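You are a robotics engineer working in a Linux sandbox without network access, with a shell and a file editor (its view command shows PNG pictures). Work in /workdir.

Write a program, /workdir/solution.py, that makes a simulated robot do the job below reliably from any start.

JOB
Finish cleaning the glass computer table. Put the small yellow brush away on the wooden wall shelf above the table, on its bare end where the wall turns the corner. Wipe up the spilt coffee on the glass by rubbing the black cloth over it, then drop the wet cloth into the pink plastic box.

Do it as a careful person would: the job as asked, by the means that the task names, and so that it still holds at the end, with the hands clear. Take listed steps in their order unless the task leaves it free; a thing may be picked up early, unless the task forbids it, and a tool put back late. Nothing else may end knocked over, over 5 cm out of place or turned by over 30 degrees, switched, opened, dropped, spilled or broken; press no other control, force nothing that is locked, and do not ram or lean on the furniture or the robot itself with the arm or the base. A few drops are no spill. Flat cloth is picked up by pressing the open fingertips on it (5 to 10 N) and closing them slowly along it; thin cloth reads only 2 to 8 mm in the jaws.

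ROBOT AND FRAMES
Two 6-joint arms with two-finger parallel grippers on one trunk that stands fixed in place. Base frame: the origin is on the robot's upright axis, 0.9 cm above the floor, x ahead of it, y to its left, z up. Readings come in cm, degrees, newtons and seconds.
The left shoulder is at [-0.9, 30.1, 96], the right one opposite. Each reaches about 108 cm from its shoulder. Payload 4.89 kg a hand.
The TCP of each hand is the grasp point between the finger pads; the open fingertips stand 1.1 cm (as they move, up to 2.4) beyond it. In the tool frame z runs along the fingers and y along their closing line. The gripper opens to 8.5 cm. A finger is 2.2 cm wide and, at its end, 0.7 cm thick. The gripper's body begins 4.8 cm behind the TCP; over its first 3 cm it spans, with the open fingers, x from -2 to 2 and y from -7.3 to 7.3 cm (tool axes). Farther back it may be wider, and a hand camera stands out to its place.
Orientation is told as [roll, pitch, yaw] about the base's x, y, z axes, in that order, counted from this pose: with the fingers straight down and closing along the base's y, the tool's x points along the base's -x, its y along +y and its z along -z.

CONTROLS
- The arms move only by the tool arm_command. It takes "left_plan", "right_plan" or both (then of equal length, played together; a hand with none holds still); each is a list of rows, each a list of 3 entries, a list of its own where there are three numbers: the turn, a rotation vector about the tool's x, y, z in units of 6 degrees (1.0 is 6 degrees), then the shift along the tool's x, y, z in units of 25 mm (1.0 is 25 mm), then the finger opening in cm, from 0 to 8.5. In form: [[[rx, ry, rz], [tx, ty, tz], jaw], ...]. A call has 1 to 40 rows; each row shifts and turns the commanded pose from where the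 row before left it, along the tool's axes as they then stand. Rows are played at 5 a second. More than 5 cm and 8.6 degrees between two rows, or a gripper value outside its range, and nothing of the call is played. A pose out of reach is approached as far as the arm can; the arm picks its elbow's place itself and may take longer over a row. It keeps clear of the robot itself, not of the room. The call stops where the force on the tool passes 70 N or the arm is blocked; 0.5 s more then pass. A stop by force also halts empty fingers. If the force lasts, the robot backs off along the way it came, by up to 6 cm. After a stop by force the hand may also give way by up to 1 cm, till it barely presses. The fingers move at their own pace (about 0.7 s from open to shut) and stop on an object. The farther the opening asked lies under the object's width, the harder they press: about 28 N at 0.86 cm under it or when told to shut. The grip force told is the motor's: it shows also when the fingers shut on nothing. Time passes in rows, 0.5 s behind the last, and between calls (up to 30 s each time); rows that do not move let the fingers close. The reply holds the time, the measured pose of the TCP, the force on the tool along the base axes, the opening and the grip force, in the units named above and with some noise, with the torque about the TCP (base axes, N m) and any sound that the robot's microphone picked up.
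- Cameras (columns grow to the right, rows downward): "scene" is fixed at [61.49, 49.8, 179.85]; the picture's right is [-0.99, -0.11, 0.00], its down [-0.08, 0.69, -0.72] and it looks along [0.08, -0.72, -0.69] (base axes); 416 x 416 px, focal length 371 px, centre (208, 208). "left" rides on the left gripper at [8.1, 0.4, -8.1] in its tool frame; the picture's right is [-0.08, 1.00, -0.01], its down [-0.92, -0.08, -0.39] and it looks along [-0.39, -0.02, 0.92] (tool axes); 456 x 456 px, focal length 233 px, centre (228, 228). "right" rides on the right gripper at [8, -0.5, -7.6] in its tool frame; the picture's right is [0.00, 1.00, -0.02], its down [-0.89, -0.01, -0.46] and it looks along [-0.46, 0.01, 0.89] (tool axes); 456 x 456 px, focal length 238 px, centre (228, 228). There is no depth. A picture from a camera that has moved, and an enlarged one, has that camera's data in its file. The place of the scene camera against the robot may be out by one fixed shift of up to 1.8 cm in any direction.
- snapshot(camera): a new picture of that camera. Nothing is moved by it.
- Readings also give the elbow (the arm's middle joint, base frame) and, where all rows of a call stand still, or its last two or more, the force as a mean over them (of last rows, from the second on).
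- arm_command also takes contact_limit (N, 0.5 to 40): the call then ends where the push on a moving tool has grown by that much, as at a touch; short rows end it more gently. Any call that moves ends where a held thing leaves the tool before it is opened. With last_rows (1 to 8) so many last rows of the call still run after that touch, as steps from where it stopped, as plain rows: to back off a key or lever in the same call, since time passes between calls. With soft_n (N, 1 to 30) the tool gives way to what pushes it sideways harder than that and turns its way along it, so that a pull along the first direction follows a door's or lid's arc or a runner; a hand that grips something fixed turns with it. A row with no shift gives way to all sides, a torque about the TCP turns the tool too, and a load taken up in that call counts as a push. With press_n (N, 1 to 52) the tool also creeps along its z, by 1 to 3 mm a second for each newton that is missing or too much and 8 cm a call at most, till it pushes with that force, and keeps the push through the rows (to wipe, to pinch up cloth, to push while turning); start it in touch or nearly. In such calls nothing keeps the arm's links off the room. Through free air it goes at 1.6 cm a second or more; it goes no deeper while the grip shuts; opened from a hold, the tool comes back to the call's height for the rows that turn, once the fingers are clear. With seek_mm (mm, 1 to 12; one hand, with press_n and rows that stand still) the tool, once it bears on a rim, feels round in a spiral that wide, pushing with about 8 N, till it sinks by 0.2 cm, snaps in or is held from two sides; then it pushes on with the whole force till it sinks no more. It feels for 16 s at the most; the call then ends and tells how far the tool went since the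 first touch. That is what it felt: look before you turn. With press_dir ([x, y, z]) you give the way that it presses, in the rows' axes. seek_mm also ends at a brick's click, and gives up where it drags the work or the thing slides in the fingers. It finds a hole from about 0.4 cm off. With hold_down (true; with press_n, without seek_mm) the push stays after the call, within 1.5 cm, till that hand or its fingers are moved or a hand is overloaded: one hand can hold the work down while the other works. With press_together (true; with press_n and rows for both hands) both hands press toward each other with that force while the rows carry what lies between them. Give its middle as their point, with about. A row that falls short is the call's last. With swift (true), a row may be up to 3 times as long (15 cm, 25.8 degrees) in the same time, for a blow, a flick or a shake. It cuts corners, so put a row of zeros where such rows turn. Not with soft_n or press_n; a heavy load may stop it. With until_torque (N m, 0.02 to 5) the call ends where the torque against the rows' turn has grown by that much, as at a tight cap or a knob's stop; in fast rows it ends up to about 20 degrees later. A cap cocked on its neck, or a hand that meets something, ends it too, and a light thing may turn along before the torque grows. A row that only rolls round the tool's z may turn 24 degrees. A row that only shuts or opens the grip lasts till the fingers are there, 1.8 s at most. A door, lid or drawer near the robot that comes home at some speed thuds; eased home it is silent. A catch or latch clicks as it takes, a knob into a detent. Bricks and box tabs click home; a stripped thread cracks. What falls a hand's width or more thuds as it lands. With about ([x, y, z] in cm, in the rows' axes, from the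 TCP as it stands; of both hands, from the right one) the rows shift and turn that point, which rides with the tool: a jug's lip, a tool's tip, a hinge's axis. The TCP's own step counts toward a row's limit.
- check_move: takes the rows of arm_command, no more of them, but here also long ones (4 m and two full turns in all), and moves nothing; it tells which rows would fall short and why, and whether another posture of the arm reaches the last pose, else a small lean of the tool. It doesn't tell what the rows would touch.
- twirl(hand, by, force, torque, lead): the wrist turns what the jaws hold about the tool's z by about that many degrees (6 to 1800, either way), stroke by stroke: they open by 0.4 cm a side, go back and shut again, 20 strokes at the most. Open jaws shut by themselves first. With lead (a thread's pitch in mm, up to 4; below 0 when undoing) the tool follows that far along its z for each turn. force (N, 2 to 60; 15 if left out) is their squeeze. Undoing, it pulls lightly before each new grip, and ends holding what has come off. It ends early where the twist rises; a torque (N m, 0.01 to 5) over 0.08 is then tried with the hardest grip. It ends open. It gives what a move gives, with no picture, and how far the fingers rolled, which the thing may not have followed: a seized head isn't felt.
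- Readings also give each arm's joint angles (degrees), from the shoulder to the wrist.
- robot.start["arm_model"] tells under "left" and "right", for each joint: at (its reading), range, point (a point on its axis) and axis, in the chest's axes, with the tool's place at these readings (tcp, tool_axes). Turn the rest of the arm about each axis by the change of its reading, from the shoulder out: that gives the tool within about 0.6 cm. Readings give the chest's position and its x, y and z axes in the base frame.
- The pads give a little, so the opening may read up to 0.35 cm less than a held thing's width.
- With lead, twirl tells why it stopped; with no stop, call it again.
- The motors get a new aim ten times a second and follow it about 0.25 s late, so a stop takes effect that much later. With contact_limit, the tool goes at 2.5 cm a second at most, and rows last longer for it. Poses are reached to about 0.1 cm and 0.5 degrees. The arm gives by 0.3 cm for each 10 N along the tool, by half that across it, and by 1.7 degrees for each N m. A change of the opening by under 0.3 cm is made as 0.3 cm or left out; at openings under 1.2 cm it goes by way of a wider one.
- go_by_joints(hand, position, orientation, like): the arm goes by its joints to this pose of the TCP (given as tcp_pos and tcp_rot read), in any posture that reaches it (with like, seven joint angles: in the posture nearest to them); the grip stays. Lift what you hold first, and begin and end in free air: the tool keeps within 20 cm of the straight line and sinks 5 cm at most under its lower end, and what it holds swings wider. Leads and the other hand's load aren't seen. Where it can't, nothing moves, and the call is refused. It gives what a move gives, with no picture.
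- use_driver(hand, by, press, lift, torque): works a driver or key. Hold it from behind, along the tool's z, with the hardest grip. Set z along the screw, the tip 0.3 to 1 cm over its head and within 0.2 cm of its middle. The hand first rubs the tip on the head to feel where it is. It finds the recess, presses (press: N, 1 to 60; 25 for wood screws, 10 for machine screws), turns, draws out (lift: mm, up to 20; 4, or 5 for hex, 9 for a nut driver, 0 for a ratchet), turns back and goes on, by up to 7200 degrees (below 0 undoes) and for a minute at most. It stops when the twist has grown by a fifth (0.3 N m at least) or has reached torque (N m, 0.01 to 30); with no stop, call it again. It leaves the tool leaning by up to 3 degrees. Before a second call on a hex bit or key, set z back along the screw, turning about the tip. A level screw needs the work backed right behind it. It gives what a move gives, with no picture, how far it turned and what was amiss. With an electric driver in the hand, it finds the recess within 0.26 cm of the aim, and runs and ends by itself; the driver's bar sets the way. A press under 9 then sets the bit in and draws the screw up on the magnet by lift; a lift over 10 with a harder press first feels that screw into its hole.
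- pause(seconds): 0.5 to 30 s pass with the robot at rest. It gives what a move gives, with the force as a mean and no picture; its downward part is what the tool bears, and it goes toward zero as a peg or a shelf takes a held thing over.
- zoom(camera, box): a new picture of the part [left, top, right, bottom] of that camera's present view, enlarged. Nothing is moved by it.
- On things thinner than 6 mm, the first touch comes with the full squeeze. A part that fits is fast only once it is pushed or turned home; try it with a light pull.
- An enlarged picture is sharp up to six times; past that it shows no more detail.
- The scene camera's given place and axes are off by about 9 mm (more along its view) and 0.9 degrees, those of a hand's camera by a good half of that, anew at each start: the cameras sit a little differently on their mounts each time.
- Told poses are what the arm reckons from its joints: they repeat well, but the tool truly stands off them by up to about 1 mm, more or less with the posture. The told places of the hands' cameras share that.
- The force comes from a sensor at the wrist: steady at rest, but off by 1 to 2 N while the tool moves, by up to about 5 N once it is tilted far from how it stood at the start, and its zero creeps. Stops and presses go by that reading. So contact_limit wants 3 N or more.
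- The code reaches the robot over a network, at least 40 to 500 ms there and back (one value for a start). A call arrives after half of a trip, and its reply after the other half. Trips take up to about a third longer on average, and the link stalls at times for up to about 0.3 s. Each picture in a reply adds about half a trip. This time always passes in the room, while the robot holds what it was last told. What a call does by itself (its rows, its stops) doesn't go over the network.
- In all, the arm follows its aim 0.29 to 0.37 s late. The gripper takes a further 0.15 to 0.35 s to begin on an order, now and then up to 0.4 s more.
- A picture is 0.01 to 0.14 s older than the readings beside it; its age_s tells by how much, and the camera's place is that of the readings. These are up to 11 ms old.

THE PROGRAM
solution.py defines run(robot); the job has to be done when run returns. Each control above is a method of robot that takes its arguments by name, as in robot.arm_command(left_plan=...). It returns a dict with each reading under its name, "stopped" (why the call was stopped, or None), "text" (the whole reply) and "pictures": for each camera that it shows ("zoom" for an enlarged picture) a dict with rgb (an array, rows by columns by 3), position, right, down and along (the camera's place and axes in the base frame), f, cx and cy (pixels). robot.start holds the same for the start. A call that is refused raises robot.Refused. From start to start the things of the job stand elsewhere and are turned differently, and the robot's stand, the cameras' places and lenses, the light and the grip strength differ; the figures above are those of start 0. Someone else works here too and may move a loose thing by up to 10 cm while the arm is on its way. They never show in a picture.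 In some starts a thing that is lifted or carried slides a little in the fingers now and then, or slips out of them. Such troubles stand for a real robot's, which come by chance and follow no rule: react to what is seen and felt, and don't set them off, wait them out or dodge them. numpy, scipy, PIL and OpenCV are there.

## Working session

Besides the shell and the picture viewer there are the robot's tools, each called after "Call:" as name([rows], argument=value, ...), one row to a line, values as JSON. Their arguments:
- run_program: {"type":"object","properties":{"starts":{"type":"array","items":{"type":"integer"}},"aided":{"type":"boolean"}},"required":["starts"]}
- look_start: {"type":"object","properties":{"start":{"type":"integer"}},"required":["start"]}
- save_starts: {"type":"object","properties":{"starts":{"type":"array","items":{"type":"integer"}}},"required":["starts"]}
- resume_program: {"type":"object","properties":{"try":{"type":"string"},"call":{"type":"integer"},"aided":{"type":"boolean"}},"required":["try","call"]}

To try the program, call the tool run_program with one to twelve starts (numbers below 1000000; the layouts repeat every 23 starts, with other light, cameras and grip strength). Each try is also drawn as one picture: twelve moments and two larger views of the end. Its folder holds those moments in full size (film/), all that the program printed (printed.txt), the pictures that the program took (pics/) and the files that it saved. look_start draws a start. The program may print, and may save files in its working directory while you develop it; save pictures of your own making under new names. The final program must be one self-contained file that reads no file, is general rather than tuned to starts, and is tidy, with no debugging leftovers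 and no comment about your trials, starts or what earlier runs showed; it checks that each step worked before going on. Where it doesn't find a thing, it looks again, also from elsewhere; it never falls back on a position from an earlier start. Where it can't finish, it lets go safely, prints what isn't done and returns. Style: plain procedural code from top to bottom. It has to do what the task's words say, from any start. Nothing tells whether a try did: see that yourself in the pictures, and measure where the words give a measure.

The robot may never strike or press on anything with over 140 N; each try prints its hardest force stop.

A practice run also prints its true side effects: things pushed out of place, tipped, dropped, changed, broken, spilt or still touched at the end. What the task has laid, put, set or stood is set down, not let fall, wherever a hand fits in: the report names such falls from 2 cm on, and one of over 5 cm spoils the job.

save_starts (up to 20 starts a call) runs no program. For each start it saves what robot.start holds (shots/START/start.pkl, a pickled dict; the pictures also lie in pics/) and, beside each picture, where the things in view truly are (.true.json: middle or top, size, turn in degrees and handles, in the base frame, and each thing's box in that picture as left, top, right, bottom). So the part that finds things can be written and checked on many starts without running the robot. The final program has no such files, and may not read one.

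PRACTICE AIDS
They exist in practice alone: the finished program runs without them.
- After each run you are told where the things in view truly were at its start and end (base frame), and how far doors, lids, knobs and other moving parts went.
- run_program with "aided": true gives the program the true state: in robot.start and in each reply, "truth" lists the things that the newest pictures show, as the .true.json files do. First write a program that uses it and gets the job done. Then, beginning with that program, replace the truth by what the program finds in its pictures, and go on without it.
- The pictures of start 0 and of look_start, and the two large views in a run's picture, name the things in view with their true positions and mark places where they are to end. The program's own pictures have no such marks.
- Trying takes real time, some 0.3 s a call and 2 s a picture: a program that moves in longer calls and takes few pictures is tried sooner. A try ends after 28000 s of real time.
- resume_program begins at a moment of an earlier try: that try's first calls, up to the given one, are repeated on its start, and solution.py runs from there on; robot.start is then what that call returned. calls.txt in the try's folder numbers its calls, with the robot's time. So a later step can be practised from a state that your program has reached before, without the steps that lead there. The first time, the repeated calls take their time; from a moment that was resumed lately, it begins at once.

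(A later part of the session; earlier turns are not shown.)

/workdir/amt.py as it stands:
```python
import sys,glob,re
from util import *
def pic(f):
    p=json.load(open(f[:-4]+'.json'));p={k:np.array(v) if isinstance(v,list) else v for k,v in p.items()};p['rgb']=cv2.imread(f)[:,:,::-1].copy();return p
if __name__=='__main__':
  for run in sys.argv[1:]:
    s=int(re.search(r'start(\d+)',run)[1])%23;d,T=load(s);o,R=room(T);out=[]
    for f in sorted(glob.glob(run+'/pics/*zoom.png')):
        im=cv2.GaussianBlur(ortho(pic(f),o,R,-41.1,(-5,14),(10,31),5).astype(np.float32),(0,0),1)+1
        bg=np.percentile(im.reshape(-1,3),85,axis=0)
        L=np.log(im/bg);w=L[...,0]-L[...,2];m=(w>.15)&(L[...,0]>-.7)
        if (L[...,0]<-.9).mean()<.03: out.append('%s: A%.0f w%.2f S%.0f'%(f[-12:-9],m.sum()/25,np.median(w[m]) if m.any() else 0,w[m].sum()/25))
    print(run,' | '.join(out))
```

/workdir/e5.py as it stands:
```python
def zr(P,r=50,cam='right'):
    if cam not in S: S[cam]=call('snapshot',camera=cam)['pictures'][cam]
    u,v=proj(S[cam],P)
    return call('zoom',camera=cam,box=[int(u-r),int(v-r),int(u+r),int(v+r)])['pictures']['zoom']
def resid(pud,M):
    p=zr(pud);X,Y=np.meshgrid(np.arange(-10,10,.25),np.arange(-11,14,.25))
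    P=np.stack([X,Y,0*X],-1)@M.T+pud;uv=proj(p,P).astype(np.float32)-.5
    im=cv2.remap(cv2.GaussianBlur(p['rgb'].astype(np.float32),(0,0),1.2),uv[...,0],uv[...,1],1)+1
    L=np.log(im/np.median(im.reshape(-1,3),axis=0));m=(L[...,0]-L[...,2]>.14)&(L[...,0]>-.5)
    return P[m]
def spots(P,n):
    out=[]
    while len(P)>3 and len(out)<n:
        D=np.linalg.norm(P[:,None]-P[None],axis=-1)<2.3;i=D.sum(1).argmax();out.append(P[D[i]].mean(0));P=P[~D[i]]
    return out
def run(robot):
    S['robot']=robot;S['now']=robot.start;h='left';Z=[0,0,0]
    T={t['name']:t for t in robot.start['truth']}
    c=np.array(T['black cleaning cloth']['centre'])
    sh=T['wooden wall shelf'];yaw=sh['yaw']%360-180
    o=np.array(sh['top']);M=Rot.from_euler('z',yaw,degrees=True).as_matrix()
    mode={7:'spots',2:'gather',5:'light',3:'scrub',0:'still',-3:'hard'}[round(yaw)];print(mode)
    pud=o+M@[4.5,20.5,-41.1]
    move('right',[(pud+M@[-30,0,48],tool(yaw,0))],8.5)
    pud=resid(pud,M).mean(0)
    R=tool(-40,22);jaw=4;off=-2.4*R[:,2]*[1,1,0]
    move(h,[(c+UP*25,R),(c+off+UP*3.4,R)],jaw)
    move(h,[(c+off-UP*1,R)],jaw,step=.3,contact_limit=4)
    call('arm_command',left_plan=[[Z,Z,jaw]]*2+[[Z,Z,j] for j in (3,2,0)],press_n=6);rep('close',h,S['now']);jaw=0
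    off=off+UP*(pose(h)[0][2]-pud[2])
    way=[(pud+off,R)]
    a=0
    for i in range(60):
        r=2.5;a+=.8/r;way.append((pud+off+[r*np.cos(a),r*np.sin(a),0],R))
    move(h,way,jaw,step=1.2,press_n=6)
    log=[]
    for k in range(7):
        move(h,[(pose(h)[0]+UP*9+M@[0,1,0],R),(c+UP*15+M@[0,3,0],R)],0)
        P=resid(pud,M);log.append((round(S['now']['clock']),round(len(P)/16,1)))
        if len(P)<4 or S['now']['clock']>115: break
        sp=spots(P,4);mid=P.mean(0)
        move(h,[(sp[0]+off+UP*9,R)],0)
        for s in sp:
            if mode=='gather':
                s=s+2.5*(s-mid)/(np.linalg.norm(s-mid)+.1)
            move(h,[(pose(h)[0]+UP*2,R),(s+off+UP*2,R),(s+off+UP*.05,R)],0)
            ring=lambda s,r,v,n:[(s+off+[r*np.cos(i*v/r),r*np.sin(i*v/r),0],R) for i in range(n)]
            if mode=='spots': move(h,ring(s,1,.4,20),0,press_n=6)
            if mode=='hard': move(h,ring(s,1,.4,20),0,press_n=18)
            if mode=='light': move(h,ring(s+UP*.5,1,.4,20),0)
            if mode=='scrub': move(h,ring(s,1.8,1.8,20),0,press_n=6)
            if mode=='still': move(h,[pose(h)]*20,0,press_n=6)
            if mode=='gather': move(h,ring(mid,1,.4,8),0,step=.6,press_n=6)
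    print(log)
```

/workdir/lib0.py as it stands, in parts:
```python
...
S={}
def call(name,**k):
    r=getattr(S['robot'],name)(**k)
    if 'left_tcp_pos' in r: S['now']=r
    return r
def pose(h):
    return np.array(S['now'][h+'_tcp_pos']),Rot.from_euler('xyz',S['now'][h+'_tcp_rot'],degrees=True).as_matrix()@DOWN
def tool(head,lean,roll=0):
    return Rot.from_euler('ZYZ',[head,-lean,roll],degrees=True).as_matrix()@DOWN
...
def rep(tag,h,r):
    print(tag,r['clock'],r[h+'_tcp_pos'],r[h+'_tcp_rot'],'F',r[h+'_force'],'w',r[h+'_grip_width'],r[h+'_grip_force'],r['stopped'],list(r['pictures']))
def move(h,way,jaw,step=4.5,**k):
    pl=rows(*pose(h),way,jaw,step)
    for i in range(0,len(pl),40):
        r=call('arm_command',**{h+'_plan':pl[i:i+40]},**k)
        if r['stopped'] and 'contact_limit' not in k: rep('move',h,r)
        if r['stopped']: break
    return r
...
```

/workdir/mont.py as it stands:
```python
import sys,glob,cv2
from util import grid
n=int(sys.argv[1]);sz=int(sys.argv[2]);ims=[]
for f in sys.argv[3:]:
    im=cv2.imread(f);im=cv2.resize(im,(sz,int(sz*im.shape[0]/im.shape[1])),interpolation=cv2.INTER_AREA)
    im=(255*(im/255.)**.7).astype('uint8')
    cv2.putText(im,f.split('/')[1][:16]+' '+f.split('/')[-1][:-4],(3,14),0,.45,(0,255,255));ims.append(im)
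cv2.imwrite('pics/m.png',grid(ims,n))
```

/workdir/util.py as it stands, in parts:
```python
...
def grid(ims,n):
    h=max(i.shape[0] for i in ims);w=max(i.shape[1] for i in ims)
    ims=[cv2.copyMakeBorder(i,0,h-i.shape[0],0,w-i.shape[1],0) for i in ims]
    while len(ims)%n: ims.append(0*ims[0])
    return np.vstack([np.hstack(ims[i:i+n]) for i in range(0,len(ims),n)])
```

Call:
run_program(starts=[18,13,1,3,8,12], aided=true)

```text
start 18: the program ran to its end; ended at 127 s after 43 calls; force stops 0; side effects: black cloth is still touched; picture: runs/007_start18/film.png
truly, at the start (base frame, cm): small yellow brush middle [76.5, 19.4, 76.2], turned -19.0 degrees; wooden wall shelf top [75.4, -28.6, 116.7], turned -173.0 degrees; black cleaning cloth middle [78.6, 8.4, 75.6], its own corners [[84.4, 16.6, 75.6], [70.1, 13.7, 75.6], [72.4, 0.6, 75.8], [85.7, 1.5, 75.6]], 100% lying open; pink plastic box middle [96.7, 29.6, 81.1], turned -83.0 degrees
truly, at the end (base frame, cm): small yellow brush middle [76.5, 19.4, 76.2], turned -19.0 degrees; wooden wall shelf top [75.4, -28.6, 116.7], turned -173.0 degrees; black cleaning cloth middle [78.8, 10.7, 85.1], its own corners [[79.1, 12.8, 81.6], [74.6, 12.2, 82.3], [78.1, 9.3, 81.3], [82.6, 9.6, 81.8]], 18% lying open; pink plastic box middle [96.7, 29.6, 81.1], turned -83.0 degrees; black computer mouse middle [95.8, 5.7, 77.3], turned -142.0 degrees; right mouse button middle [96.5, 3.1, 77.7], turned to -0.0 degrees (shut 0.0, open 2.0); keyboard usb plug middle [107.0, 5.7, 76.0], turned -128.0 degrees; number pad enter key middle [110.7, 11.8, 76.9], slid to -0.0 (shut 0.0, open 0.2); number pad plus key middle [111.2, 8.0, 76.9], slid to -0.0 (shut 0.0, open 0.2); right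 shift key middle [120.4, 12.1, 76.9], slid to -0.0 (shut 0.0, open 0.2)
truly, parts that move: right mouse button turns from 0 (shut) to 2 (open) degrees: -0 at the start, -0 to -0 on the way, -0 at the end; mouse scroll wheel turns from 0 (shut) to 360 (open) degrees: 0 at the start, 0 to 0 on the way, 0 at the end; left mouse button turns from 0 (shut) to 2 (open) degrees: -0 at the start, -0 to -0 on the way, -0 at the end; number pad enter key slides from 0 (shut) to 2 (open) mm: -0 at the start, -0 to -0 on the way, -0 at the end; number pad plus key slides from 0 (shut) to 2 (open) mm: -0 at the start, -0 to -0 on the way, -0 at the end; right shift key slides from 0 (shut) to 2 (open) mm: -0 at the start, -0 to -0 on the way, -0 at the end
spots
close 15.2 [77.96, 8.98, 78.34] [0.2, -22.2, -40.3] F [0.7, -0.8, 5.8] w 0.23 7.6 None []
[(35, 43.7), (65, 47.1), (95, 41.3), (127, 23.8)]

start 13: the program ran to its end; ended at 130 s after 43 calls; force stops 0; side effects: black cloth is still touched; picture: runs/007_start13/film.png
truly, at the start (base frame, cm): small yellow brush middle [69.3, 16.1, 75.4], turned -174.0 degrees; wooden wall shelf top [72.6, -31.9, 115.9], turned -178.0 degrees; black cleaning cloth middle [78.5, 4.8, 74.8], its own corners [[84.8, 12.5, 75.0], [70.4, 10.6, 74.9], [71.7, -2.6, 75.0], [85.1, -2.6, 74.8]], 100% lying open; pink plastic box middle [98.1, 24.5, 79.9], turned -88.0 degrees
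truly, at the end (base frame, cm): small yellow brush middle [69.3, 16.1, 75.4], turned -174.0 degrees; wooden wall shelf top [72.6, -31.9, 115.9], turned -178.0 degrees; black cleaning cloth middle [79.2, 7.4, 83.7], its own corners [[81.3, 9.5, 79.9], [76.8, 5.6, 80.6], [78.1, 7.8, 80.2], [83.0, 7.0, 80.9]], 16% lying open; pink plastic box middle [98.1, 24.5, 79.9], turned -88.0 degrees; right mouse button middle [98.7, 9.8, 76.9], turned to -0.0 degrees (shut 0.0, open 2.0); left mouse button middle [100.4, 8.3, 76.9], turned to -0.0 degrees (shut 0.0, open 2.0); black computer mouse middle [101.1, 11.0, 76.5], turned 141.0 degrees; keyboard usb plug middle [107.3, 9.7, 75.2], turned -178.0 degrees; number pad enter key middle [110.7, 5.8, 76.1], slid to -0.0 (shut 0.0, open 0.2); number pad plus key middle [110.9, 2.0, 76.1], slid to -0.0 (shut 0.0, open 0.2); number pad minus key middle [111.1, -0.9, 76.1], slid to -0.0 (shut 0.0, open 0.2); number pad point key middle [112.6, 6.8, 76.1], slid to -0.0 (shut 0.0, open 0.2); number pad three key middle [112.7, 4.9, 76.1], slid to -0.0 (shut 0.0, open 0.2); number pad six key middle [112.8, 3.0, 76.1], slid to -0.0 (shut 0.0, open 0.2); number pad nine key middle [112.9, 1.1, 76.1], slid to -0.0 (shut 0.0, open 0.2); number pad times key middle [113.0, -0.8, 76.1], slid to -0.0 (shut 0.0, open 0.2)
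truly, parts that move: right mouse button turns from 0 (shut) to 2 (open) degrees: -0 at the start, -0 to -0 on the way, -0 at the end; left mouse button turns from 0 (shut) to 2 (open) degrees: -0 at the start, -0 to -0 on the way, -0 at the end; number pad enter key slides from 0 (shut) to 2 (open) mm: -0 at the start, -0 to -0 on the way, -0 at the end; number pad plus key slides from 0 (shut) to 2 (open) mm: -0 at the start, -0 to -0 on the way, -0 at the end; number pad minus key slides from 0 (shut) to 2 (open) mm: -0 at the start, -0 to -0 on the way, -0 at the end; number pad point key slides from 0 (shut) to 2 (open) mm: -0 at the start, -0 to -0 on the way, -0 at the end; number pad three key slides from 0 (shut) to 2 (open) mm: -0 at the start, -0 to -0 on the way, -0 at the end; number pad six key slides from 0 (shut) to 2 (open) mm: -0 at the start, -0 to -0 on the way, -0 at the end
gather
close 25.0 [77.88, 5.26, 77.44] [0.2, -22.5, -40.0] F [0.1, 0.3, 7.0] w 0.2 16.0 None []
[(45, 47.4), (74, 24.6), (102, 31.2), (129, 31.2)]

start 1: the program ran to its end; ended at 122 s after 43 calls; force stops 0; side effects: black cloth is still touched; picture: runs/007_start1/film.png
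truly, at the start (base frame, cm): small yellow brush middle [64.6, 18.5, 75.4], turned -60.0 degrees; wooden wall shelf top [75.6, -32.8, 115.9], turned -175.0 degrees; black cleaning cloth middle [79.8, 4.1, 74.9], its own corners [[85.8, 12.1, 75.0], [71.5, 9.6, 74.9], [73.4, -3.6, 75.1], [86.7, -3.0, 74.9]], 100% lying open; pink plastic box middle [98.6, 24.7, 79.9], turned -85.0 degrees
truly, at the end (base frame, cm): small yellow brush middle [64.6, 18.5, 75.4], turned -60.0 degrees; wooden wall shelf top [75.6, -32.8, 115.9], turned -175.0 degrees; black cleaning cloth middle [80.1, 6.1, 84.3], its own corners [[80.2, 6.5, 80.7], [77.0, 5.2, 81.0], [81.4, 4.9, 80.5], [82.5, 3.4, 81.1]], 17% lying open; pink plastic box middle [98.6, 24.7, 79.9], turned -85.0 degrees; right mouse button middle [99.4, 3.0, 76.9], turned to -0.0 degrees (shut 0.0, open 2.0); black computer mouse middle [100.0, 5.6, 76.5], turned -168.0 degrees; left mouse button middle [101.6, 3.4, 76.9], turned to -0.0 degrees (shut 0.0, open 2.0); keyboard usb plug middle [109.3, 0.9, 75.2], turned -167.0 degrees; number pad enter key middle [112.0, 6.5, 76.2], slid to -0.0 (shut 0.0, open 0.2); number pad plus key middle [112.3, 2.8, 76.2], slid to -0.0 (shut 0.0, open 0.2); number pad zero key middle [116.6, 8.0, 76.2], slid to -0.0 (shut 0.0, open 0.2); backslash key middle [120.9, 2.6, 76.2], slid to -0.0 (shut 0.0, open 0.2); enter key middle [121.4, 4.6, 76.2], slid to -0.0 (shut 0.0, open 0.2); right shift key middle [121.7, 6.5, 76.2], slid to -0.0 (shut 0.0, open 0.2); backspace key middle [121.5, 0.8, 76.2], slid to -0.0 (shut 0.0, open 0.2)
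truly, parts that move: right mouse button turns from 0 (shut) to 2 (open) degrees: -0 at the start, -0 to -0 on the way, -0 at the end; left mouse button turns from 0 (shut) to 2 (open) degrees: -0 at the start, -0 to -0 on the way, -0 at the end; number pad enter key slides from 0 (shut) to 2 (open) mm: -0 at the start, -0 to -0 on the way, -0 at the end; number pad plus key slides from 0 (shut) to 2 (open) mm: -0 at the start, -0 to -0 on the way, -0 at the end; number pad zero key slides from 0 (shut) to 2 (open) mm: -0 at the start, -0 to -0 on the way, -0 at the end; backslash key slides from 0 (shut) to 2 (open) mm: -0 at the start, -0 to -0 on the way, -0 at the end; enter key slides from 0 (shut) to 2 (open) mm: -0 at the start, -0 to -0 on the way, -0 at the end; backspace key slides from 0 (shut) to 2 (open) mm: -0 at the start, -0 to -0 on the way, -0 at the end
light
close 15.3 [79.2, 4.63, 77.54] [0.3, -21.9, -39.9] F [0.4, -1.0, 6.8] w 0.24 6.2 None []
[(34, 58.2), (63, 28.0), (92, 32.2), (122, 33.9)]

start 3: the program ran to its end; ended at 133 s after 43 calls; force stops 0; side effects: black cloth is still touched; picture: runs/007_start3/film.png
truly, at the start (base frame, cm): small yellow brush middle [63.7, 17.8, 75.8], turned 15.0 degrees; wooden wall shelf top [72.3, -36.8, 116.2], turned -177.0 degrees; black cleaning cloth middle [77.7, 0.0, 75.2], its own corners [[83.9, 7.9, 75.4], [69.5, 5.7, 75.2], [71.0, -7.4, 75.4], [84.3, -7.3, 75.2]], 100% lying open; pink plastic box middle [97.0, 20.1, 80.3], turned -87.0 degrees
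truly, at the end (base frame, cm): small yellow brush middle [63.7, 17.8, 75.8], turned 15.0 degrees; wooden wall shelf top [72.3, -36.8, 116.2], turned -177.0 degrees; black cleaning cloth middle [78.2, 2.5, 84.8], its own corners [[76.5, 4.5, 81.2], [75.2, 3.7, 81.1], [77.9, 1.7, 80.9], [80.9, 0.1, 81.8]], 16% lying open; pink plastic box middle [97.0, 20.1, 80.3], turned -87.0 degrees; black computer mouse middle [94.9, 5.0, 76.9], turned -97.0 degrees; right mouse button middle [97.2, 3.5, 77.3], turned to -0.0 degrees (shut 0.0, open 2.0); left mouse button middle [97.5, 5.8, 77.3], turned to -0.0 degrees (shut 0.0, open 2.0); keyboard usb plug middle [104.9, 3.6, 75.5], turned 166.0 degrees; number pad enter key middle [109.9, 1.5, 76.5], slid to -0.0 (shut 0.0, open 0.2); number pad plus key middle [110.1, -2.3, 76.5], slid to -0.0 (shut 0.0, open 0.2); number pad zero key middle [114.6, 2.8, 76.5], slid to -0.0 (shut 0.0, open 0.2); right arrow key middle [117.8, 3.0, 76.5], slid to -0.0 (shut 0.0, open 0.2); backslash key middle [118.7, -2.6, 76.5], slid to -0.0 (shut 0.0, open 0.2); enter key middle [119.2, -0.7, 76.5], slid to -0.0 (shut 0.0, open 0.2); right shift key middle [119.6, 1.3, 76.5], slid to -0.0 (shut 0.0, open 0.2); backspace key middle [119.3, -4.5, 76.5], slid to -0.0 (shut 0.0, open 0.2)
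truly, parts that move: right mouse button turns from 0 (shut) to 2 (open) degrees: -0 at the start, -0 to -0 on the way, -0 at the end; left mouse button turns from 0 (shut) to 2 (open) degrees: -0 at the start, -0 to -0 on the way, -0 at the end; number pad enter key slides from 0 (shut) to 2 (open) mm: -0 at the start, -0 to -0 on the way, -0 at the end; number pad plus key slides from 0 (shut) to 2 (open) mm: -0 at the start, -0 to -0 on the way, -0 at the end; number pad zero key slides from 0 (shut) to 2 (open) mm: -0 at the start, -0 to -0 on the way, -0 at the end; right arrow key slides from 0 (shut) to 2 (open) mm: -0 at the start, -0 to -0 on the way, -0 at the end; backslash key slides from 0 (shut) to 2 (open) mm: -0 at the start, -0 to -0 on the way, -0 at the end; enter key slides from 0 (shut) to 2 (open) mm: -0 at the start, -0 to -0 on the way, -0 at the end
scrub
close 23.9 [77.06, 0.43, 77.86] [0.1, -21.8, -40.2] F [-1.2, 0.5, 5.6] w 0.22 17.6 None []
[(43, 38.1), (72, 33.7), (103, 35.0), (133, 31.6)]

start 8: the program ran to its end; ended at 124 s after 41 calls; force stops 0; side effects: black cloth is still touched; picture: runs/007_start8/film.png
truly, at the start (base frame, cm): small yellow brush middle [72.4, 16.6, 75.3], turned 129.0 degrees; wooden wall shelf top [72.0, -35.0, 115.7], turned 180.0 degrees; black cleaning cloth middle [79.7, 1.3, 74.7], its own corners [[86.3, 8.8, 74.9], [71.9, 7.5, 74.7], [72.5, -5.7, 74.9], [85.9, -6.4, 74.7]], 100% lying open; pink plastic box middle [101.2, 19.9, 80.4], turned -90.0 degrees
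truly, at the end (base frame, cm): small yellow brush middle [72.4, 16.6, 75.3], turned 129.0 degrees; wooden wall shelf top [72.0, -35.0, 115.7], turned 180.0 degrees; black cleaning cloth middle [80.1, 3.7, 83.6], its own corners [[79.6, 4.0, 78.9], [77.5, 3.2, 80.6], [78.4, 3.4, 79.8], [82.5, 2.2, 80.2]], 13% lying open; pink plastic box middle [101.2, 19.9, 80.4], turned -90.0 degrees; right mouse button middle [99.0, -1.6, 76.8], turned to -0.0 degrees (shut 0.0, open 2.0); black computer mouse middle [99.9, 1.0, 76.4], turned -174.0 degrees; keyboard usb plug middle [104.9, -4.5, 75.0], turned -172.0 degrees; number pad enter key middle [111.9, 0.8, 76.0], slid to -0.0 (shut 0.0, open 0.2); number pad plus key middle [111.9, -3.0, 76.0], slid to -0.0 (shut 0.0, open 0.2); number pad zero key middle [116.6, 1.8, 76.0], slid to -0.0 (shut 0.0, open 0.2); backslash key middle [120.4, -3.9, 76.0], slid to -0.0 (shut 0.0, open 0.2); enter key middle [121.1, -2.0, 76.0], slid to -0.0 (shut 0.0, open 0.2); right shift key middle [121.6, -0.1, 76.0], slid to -0.0 (shut 0.0, open 0.2); backspace key middle [120.9, -5.8, 76.0], slid to -0.0 (shut 0.0, open 0.2)
truly, parts that move: right mouse button turns from 0 (shut) to 2 (open) degrees: -0 at the start, -0 to -0 on the way, -0 at the end; number pad enter key slides from 0 (shut) to 2 (open) mm: -0 at the start, -0 to -0 on the way, -0 at the end; number pad plus key slides from 0 (shut) to 2 (open) mm: -0 at the start, -0 to -0 on the way, -0 at the end; number pad zero key slides from 0 (shut) to 2 (open) mm: -0 at the start, -0 to -0 on the way, -0 at the end; backslash key slides from 0 (shut) to 2 (open) mm: -0 at the start, -0 to -0 on the way, -0 at the end; enter key slides from 0 (shut) to 2 (open) mm: -0 at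 the start, -0 to -0 on the way, -0 at the end; backspace key slides from 0 (shut) to 2 (open) mm: -0 at the start, -0 to -0 on the way, -0 at the end; right shift key slides from 0 (shut) to 2 (open) mm: -0 at the start, -0 to -0 on the way, -0 at the end
still
close 16.5 [79.13, 1.83, 77.4] [0.3, -22.0, -40.2] F [-1.5, 0.5, 6.4] w 0.16 86.0 None []
[(36, 36.1), (66, 16.1), (93, 17.8), (124, 22.8)]

start 12: the program ran to its end; ended at 131 s after 43 calls; force stops 0; side effects: black cloth is still touched; picture: runs/007_start12/film.png
truly, at the start (base frame, cm): small yellow brush middle [74.6, 14.2, 76.2], turned -109.0 degrees; wooden wall shelf top [69.4, -40.2, 116.7], turned 177.0 degrees; black cleaning cloth middle [79.0, -4.3, 75.7], its own corners [[86.0, 2.8, 75.8], [71.5, 2.3, 75.7], [71.5, -10.9, 75.9], [84.7, -12.3, 75.7]], 100% lying open; pink plastic box middle [101.4, 13.1, 81.5], turned -93.0 degrees
truly, at the end (base frame, cm): small yellow brush middle [74.6, 14.2, 76.2], turned -109.0 degrees; wooden wall shelf top [69.4, -40.2, 116.7], turned 177.0 degrees; black cleaning cloth middle [79.5, -1.4, 84.0], its own corners [[81.1, -1.0, 79.9], [76.7, 2.0, 81.1], [78.4, -1.8, 79.7], [80.6, -4.1, 80.8]], 21% lying open; pink plastic box middle [101.4, 13.1, 81.5], turned -93.0 degrees; black computer mouse middle [97.9, -10.1, 77.4], turned -146.0 degrees; right mouse button middle [98.4, -12.8, 77.7], turned to -0.0 degrees (shut 0.0, open 2.0); left mouse button middle [100.2, -11.6, 77.8], turned to -0.0 degrees (shut 0.0, open 2.0); keyboard usb plug middle [104.3, -12.3, 76.0], turned 118.0 degrees; number pad enter key middle [111.1, -6.5, 77.0], slid to -0.0 (shut 0.0, open 0.2); number pad plus key middle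 [110.9, -10.3, 77.0], slid to -0.0 (shut 0.0, open 0.2); number pad zero key middle [115.9, -5.8, 77.0], slid to -0.0 (shut 0.0, open 0.2); right arrow key middle [119.1, -6.0, 77.0], slid to -0.0 (shut 0.0, open 0.2); backslash key middle [119.3, -11.7, 77.0], slid to -0.0 (shut 0.0, open 0.2); enter key middle [120.1, -9.8, 77.0], slid to -0.0 (shut 0.0, open 0.2); right shift key middle [120.7, -7.9, 77.0], slid to -0.0 (shut 0.0, open 0.2); backspace key middle [119.7, -13.6, 77.0], slid to -0.0 (shut 0.0, open 0.2)
truly, parts that move: right mouse button turns from 0 (shut) to 2 (open) degrees: -0 at the start, -0 to -0 on the way, -0 at the end; left mouse button turns from 0 (shut) to 2 (open) degrees: -0 at the start, -0 to -0 on the way, -0 at the end; number pad enter key slides from 0 (shut) to 2 (open) mm: -0 at the start, -0 to -0 on the way, -0 at the end; number pad plus key slides from 0 (shut) to 2 (open) mm: -0 at the start, -0 to -0 on the way, -0 at the end; number pad zero key slides from 0 (shut) to 2 (open) mm: -0 at the start, -0 to -0 on the way, -0 at the end; right arrow key slides from 0 (shut) to 2 (open) mm: -0 at the start, -0 to -0 on the way, -0 at the end; backslash key slides from 0 (shut) to 2 (open) mm: -0 at the start, -0 to -0 on the way, -0 at the end; enter key slides from 0 (shut) to 2 (open) mm: -0 at the start, -0 to -0 on the way, -0 at the end
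hard
close 24.1 [78.37, -3.89, 78.37] [-0.1, -22.0, -40.1] F [-0.5, -0.1, 7.0] w 0.23 6.4 None []
[(43, 61.2), (72, 34.5), (101, 32.3), (131, 35.2)]
```

```bash
cd /workdir; L=""; for i in 2 3 4 5; do for s in 18 13 1 3 8 12; do L="$L $(ls runs/007_start$s/pics/*zoom.png | sed -n ${i}p)"; done; done; python3 mont.py 6 290 $L; python3 amt.py runs/007*
```

```text
runs/007_start1 014: A59 w0.55 S29 | 030: A29 w0.37 S11 | 045: A32 w0.38 S11 | 061: A33 w0.31 S11
runs/007_start12 014: A62 w0.51 S28 | 030: A34 w0.36 S12 | 045: A31 w0.32 S10 | 061: A34 w0.28 S10
runs/007_start13 014: A47 w0.43 S18 | 030: A24 w0.35 S8 | 046: A30 w0.26 S8 | 061: A29 w0.28 S8
runs/007_start18 014: A50 w0.51 S23 | 030: A47 w0.40 S17 | 046: A41 w0.38 S14 | 061: A23 w0.36 S8
runs/007_start3 014: A36 w0.41 S14 | 030: A32 w0.29 S9 | 045: A33 w0.27 S9 | 060: A29 w0.24 S7
runs/007_start8 014: A36 w0.38 S12 | 030: A16 w0.29 S5 | 042: A17 w0.32 S5 | 058: A21 w0.29 S6
```

View /workdir/pics/m.png

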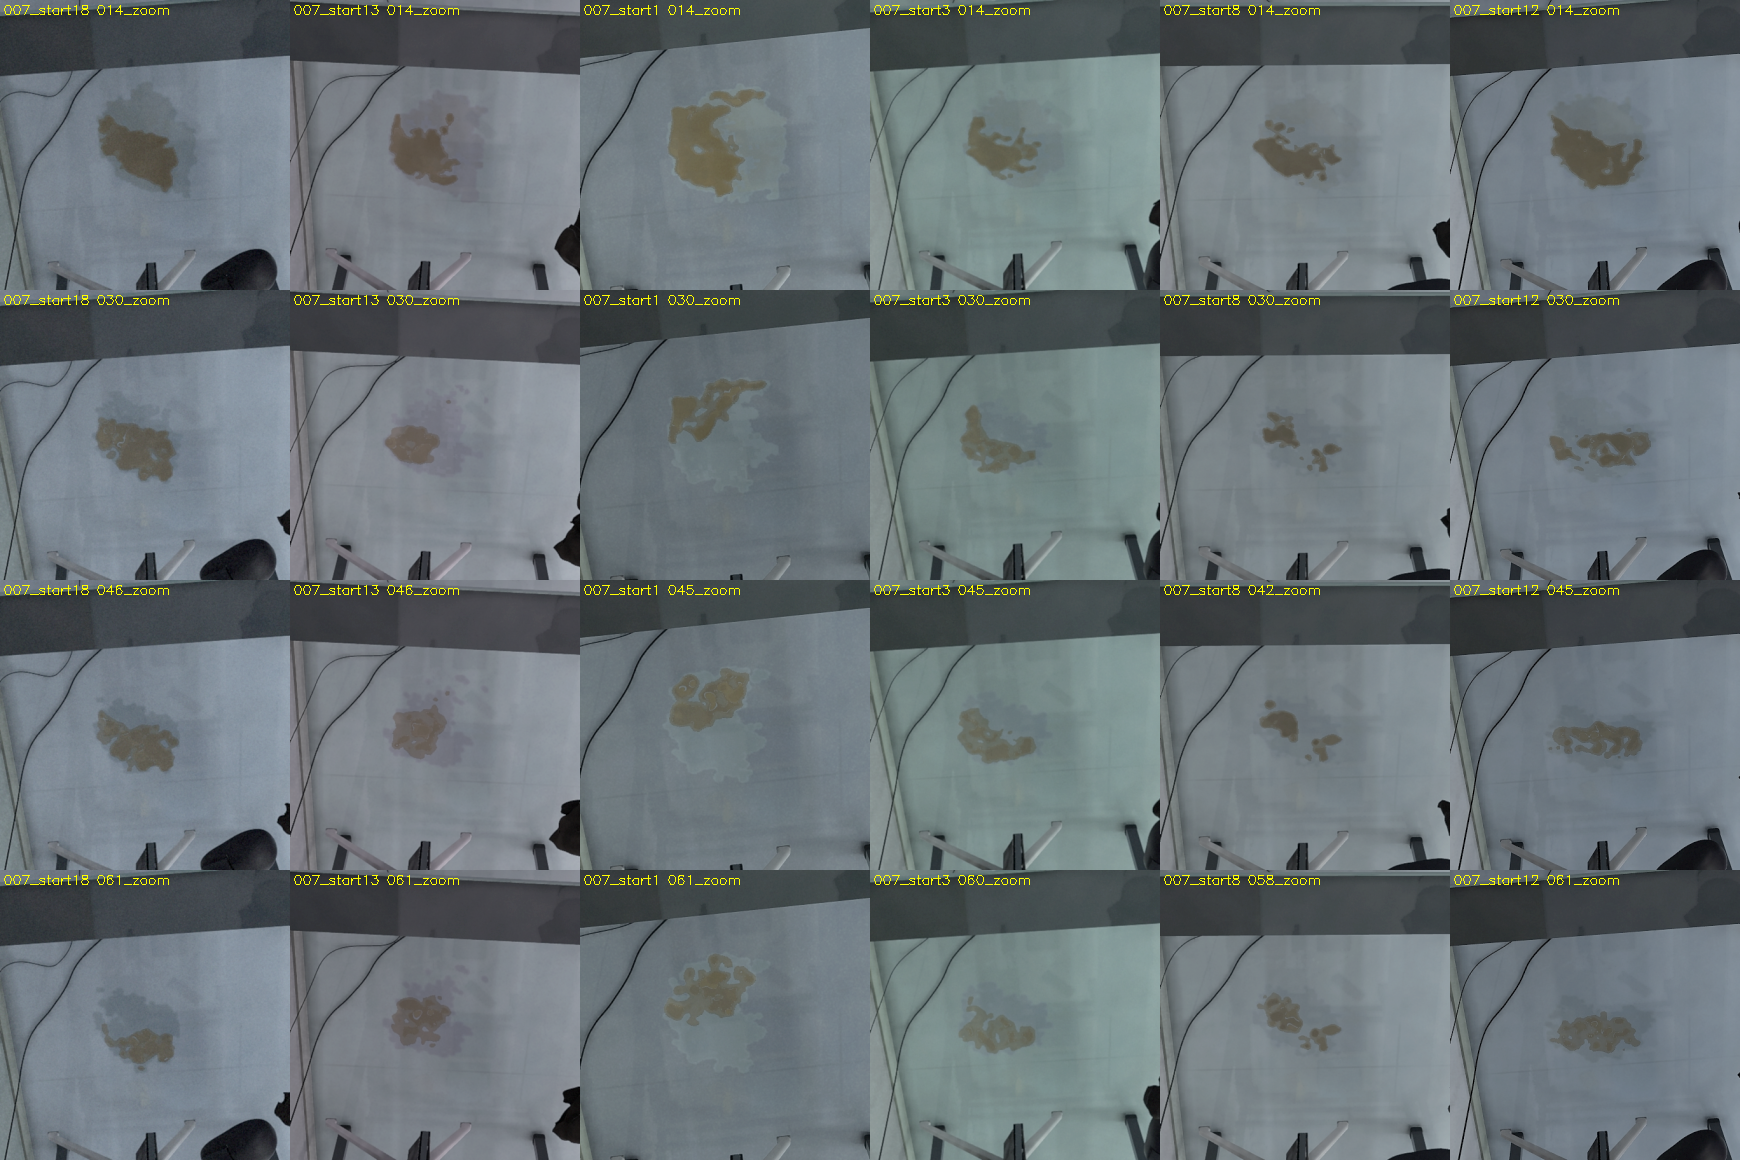

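```bash
cd /workdir; ls runs/007_start8/film; python3 - <<'E'
import cv2,glob
from util import grid
ims=[]
for s in (8,13,3):
    for f in sorted(glob.glob(f'runs/007_start{s}/pics/*zoom.png'))[1:]:
        im=cv2.imread(f)[150:320,130:300];ims.append(cv2.convertScaleAbs(cv2.resize(im,(400,400),interpolation=cv2.INTER_CUBIC),alpha=1.8))
cv2.imwrite('pics/m.png',grid(ims,4))
E
```

```text
00_0s.png
01_17s.png
02_25s.png
03_40s.png
04_52s.png
05_59s.png
06_76s.png
07_83s.png
08_95s.png
09_109s.png
10_115s.png
11_124s.png
```

View /workdir/pics/m.png

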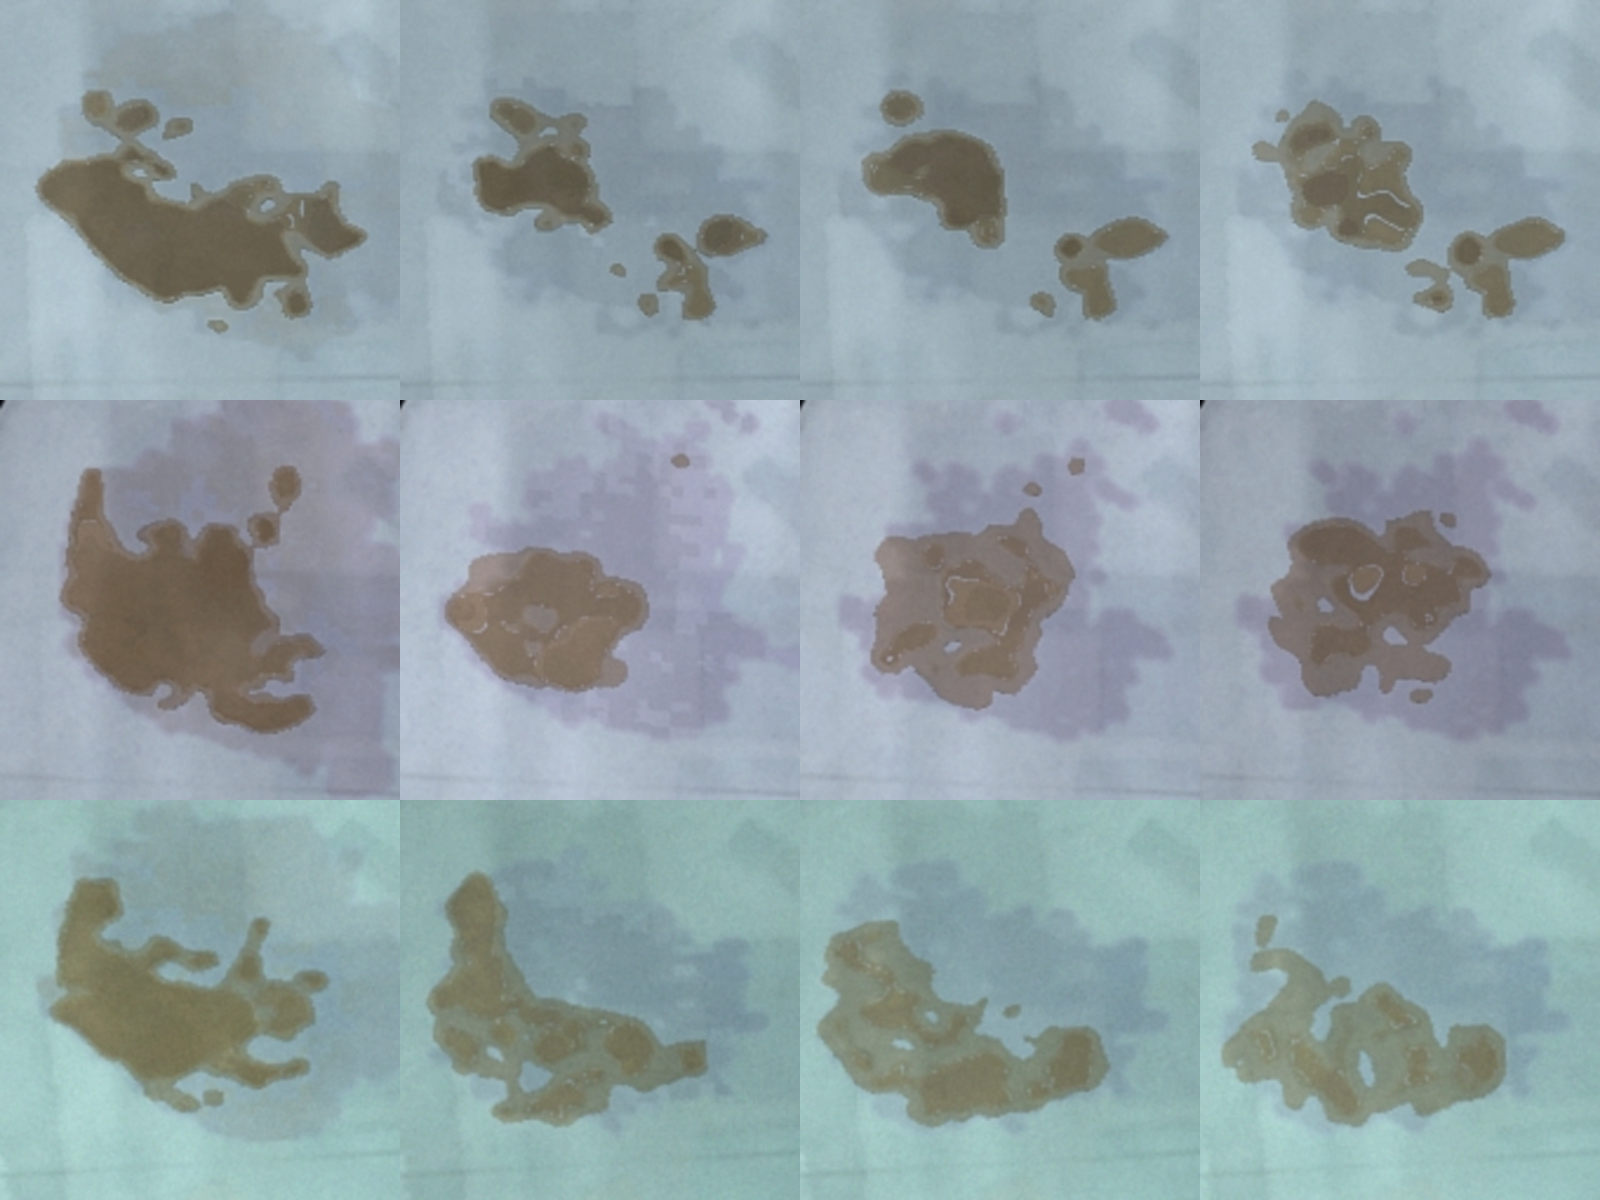

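```bash
cd /workdir; python3 - <<'E'
s=open('e5.py').read();s=s[:s.index('def run')]
open('e6.py','w').write(s+'''
def run(robot):
    S['robot']=robot;S['now']=robot.start;h='left';Z=[0,0,0]
    T={t['name']:t for t in robot.start['truth']}
    c=np.array(T['black cleaning cloth']['centre'])
    sh=T['wooden wall shelf'];yaw=sh['yaw']%360-180
    o=np.array(sh['top']);M=Rot.from_euler('z',yaw,degrees=True).as_matrix()
    mode={7:'wide',2:'wait',5:'tips',3:'regrip',0:'flat',-3:'strokes'}[round(yaw)];print(mode)
    pud=o+M@[4.5,20.5,-41.1]
    move('right',[(pud+M@[-30,0,48],tool(yaw,0))],8.5)
    pud=resid(pud,M).mean(0)
    R=tool(-40,22);jaw=7 if mode=='flat' else 3;off=-2.4*R[:,2]*[1,1,0]
    move(h,[(c+UP*25,R),(c+off+UP*3.4,R)],jaw)
    move(h,[(c+off-UP*1,R)],jaw,step=.3,contact_limit=4)
    def close(jaw): call('arm_command',left_plan=[[Z,Z,jaw]]*2+[[Z,Z,j] for j in (jaw-.7,1.5,0)],press_n=6);rep('close',h,S['now'])
    ring=lambda s,r,v,n:[(s+off+[r*np.cos(i*v/r),r*np.sin(i*v/r),0],R) for i in range(n)]
    if mode!='flat': close(jaw)
    off[2]=pose(h)[0][2]-pud[2]
    if mode=='flat':
        move(h,[(pud+off,R)],jaw,step=.5,press_n=5);zr(pud)
        move(h,[(pud+off+M@[0,1.5*(-1)**i,0],R) for i in range(24)],jaw,step=.3,press_n=4);zr(pud)
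        close(jaw);off[2]=pose(h)[0][2]-pud[2]
    else: move(h,[(pud+off,R)]+ring(pud,2,.8,30)+ring(pud,4.5,1,45)+ring(pud,2,.8,25),0,step=1.2,press_n=6)
    log=[]
    for k in range(9):
        if not(mode=='wait' and k>1): move(h,[(pose(h)[0]+UP*9+M@[0,1,0],R),(c+UP*15+M@[0,3,0],R)],0)
        P=resid(pud,M);log.append((round(S['now']['clock']),round(len(P)/16,1)))
        if k==0: call('snapshot',camera='left')
        if len(P)<4 or S['now']['clock']>135: break
        mid=P.mean(0);sp=spots(P,3)
        if mode=='wait' and k>0: call('pause',seconds=30);continue
        if mode=='regrip':
            move(h,[(c+off+UP*3,R),(c+off+UP*.5+M@[0,-5,0],R)],0);move(h,[pose(h)]*3,5);
            move(h,[(c+off+UP*4+M@[0,-5,0],R),(c+off+UP*4+M@[0,-1,0],R),(c+off+UP*1+M@[0,-1,0],R)],4)
            move(h,[(c+off-UP*2+M@[0,-1,0],R)],4,step=.3,contact_limit=4);close(4)
            move(h,[(pose(h)[0]+UP*9,R)],0)
        if mode=='wide':
            way=[(pud+off+M@[x,y,0],R) for i,y in enumerate([-6,-3,0,3,6,9,12,15]) for x in [-11,4][::1-2*(i%2)]]
            move(h,[(way[0][0]+UP*9,R),way[0]],0);move(h,way,0,step=2,press_n=6)
        elif mode=='strokes':
            move(h,[(sp[0]+off+UP*9,R)],0)
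            for j,s in enumerate(sp):
                a=np.radians([100,170,135][j]);d=M@[np.cos(a),np.sin(a),0];s=s-3*d
                move(h,[(pose(h)[0]+UP*3,R),(s+off+UP*3,R),(s+off+UP*.05,R)],0)
                move(h,[(s+off+12*d,R)],0,step=.8,press_n=6)
        elif mode=='tips':
            move(h,[(mid+off+UP*9,R)]+ring(mid+UP*[3.5,2.5,1.5][k%3],3,.8,70),0)
        else:
            move(h,[(mid+off+UP*9,R),(mid+off,R)],0)
            move(h,ring(mid,4,1,30)+ring(mid,2,.8,30),0,press_n=6)
    call('snapshot',camera='left')
    print(log)
''')
E
cat lib0.py e6.py > solution.py
```

```text
(no output)
```

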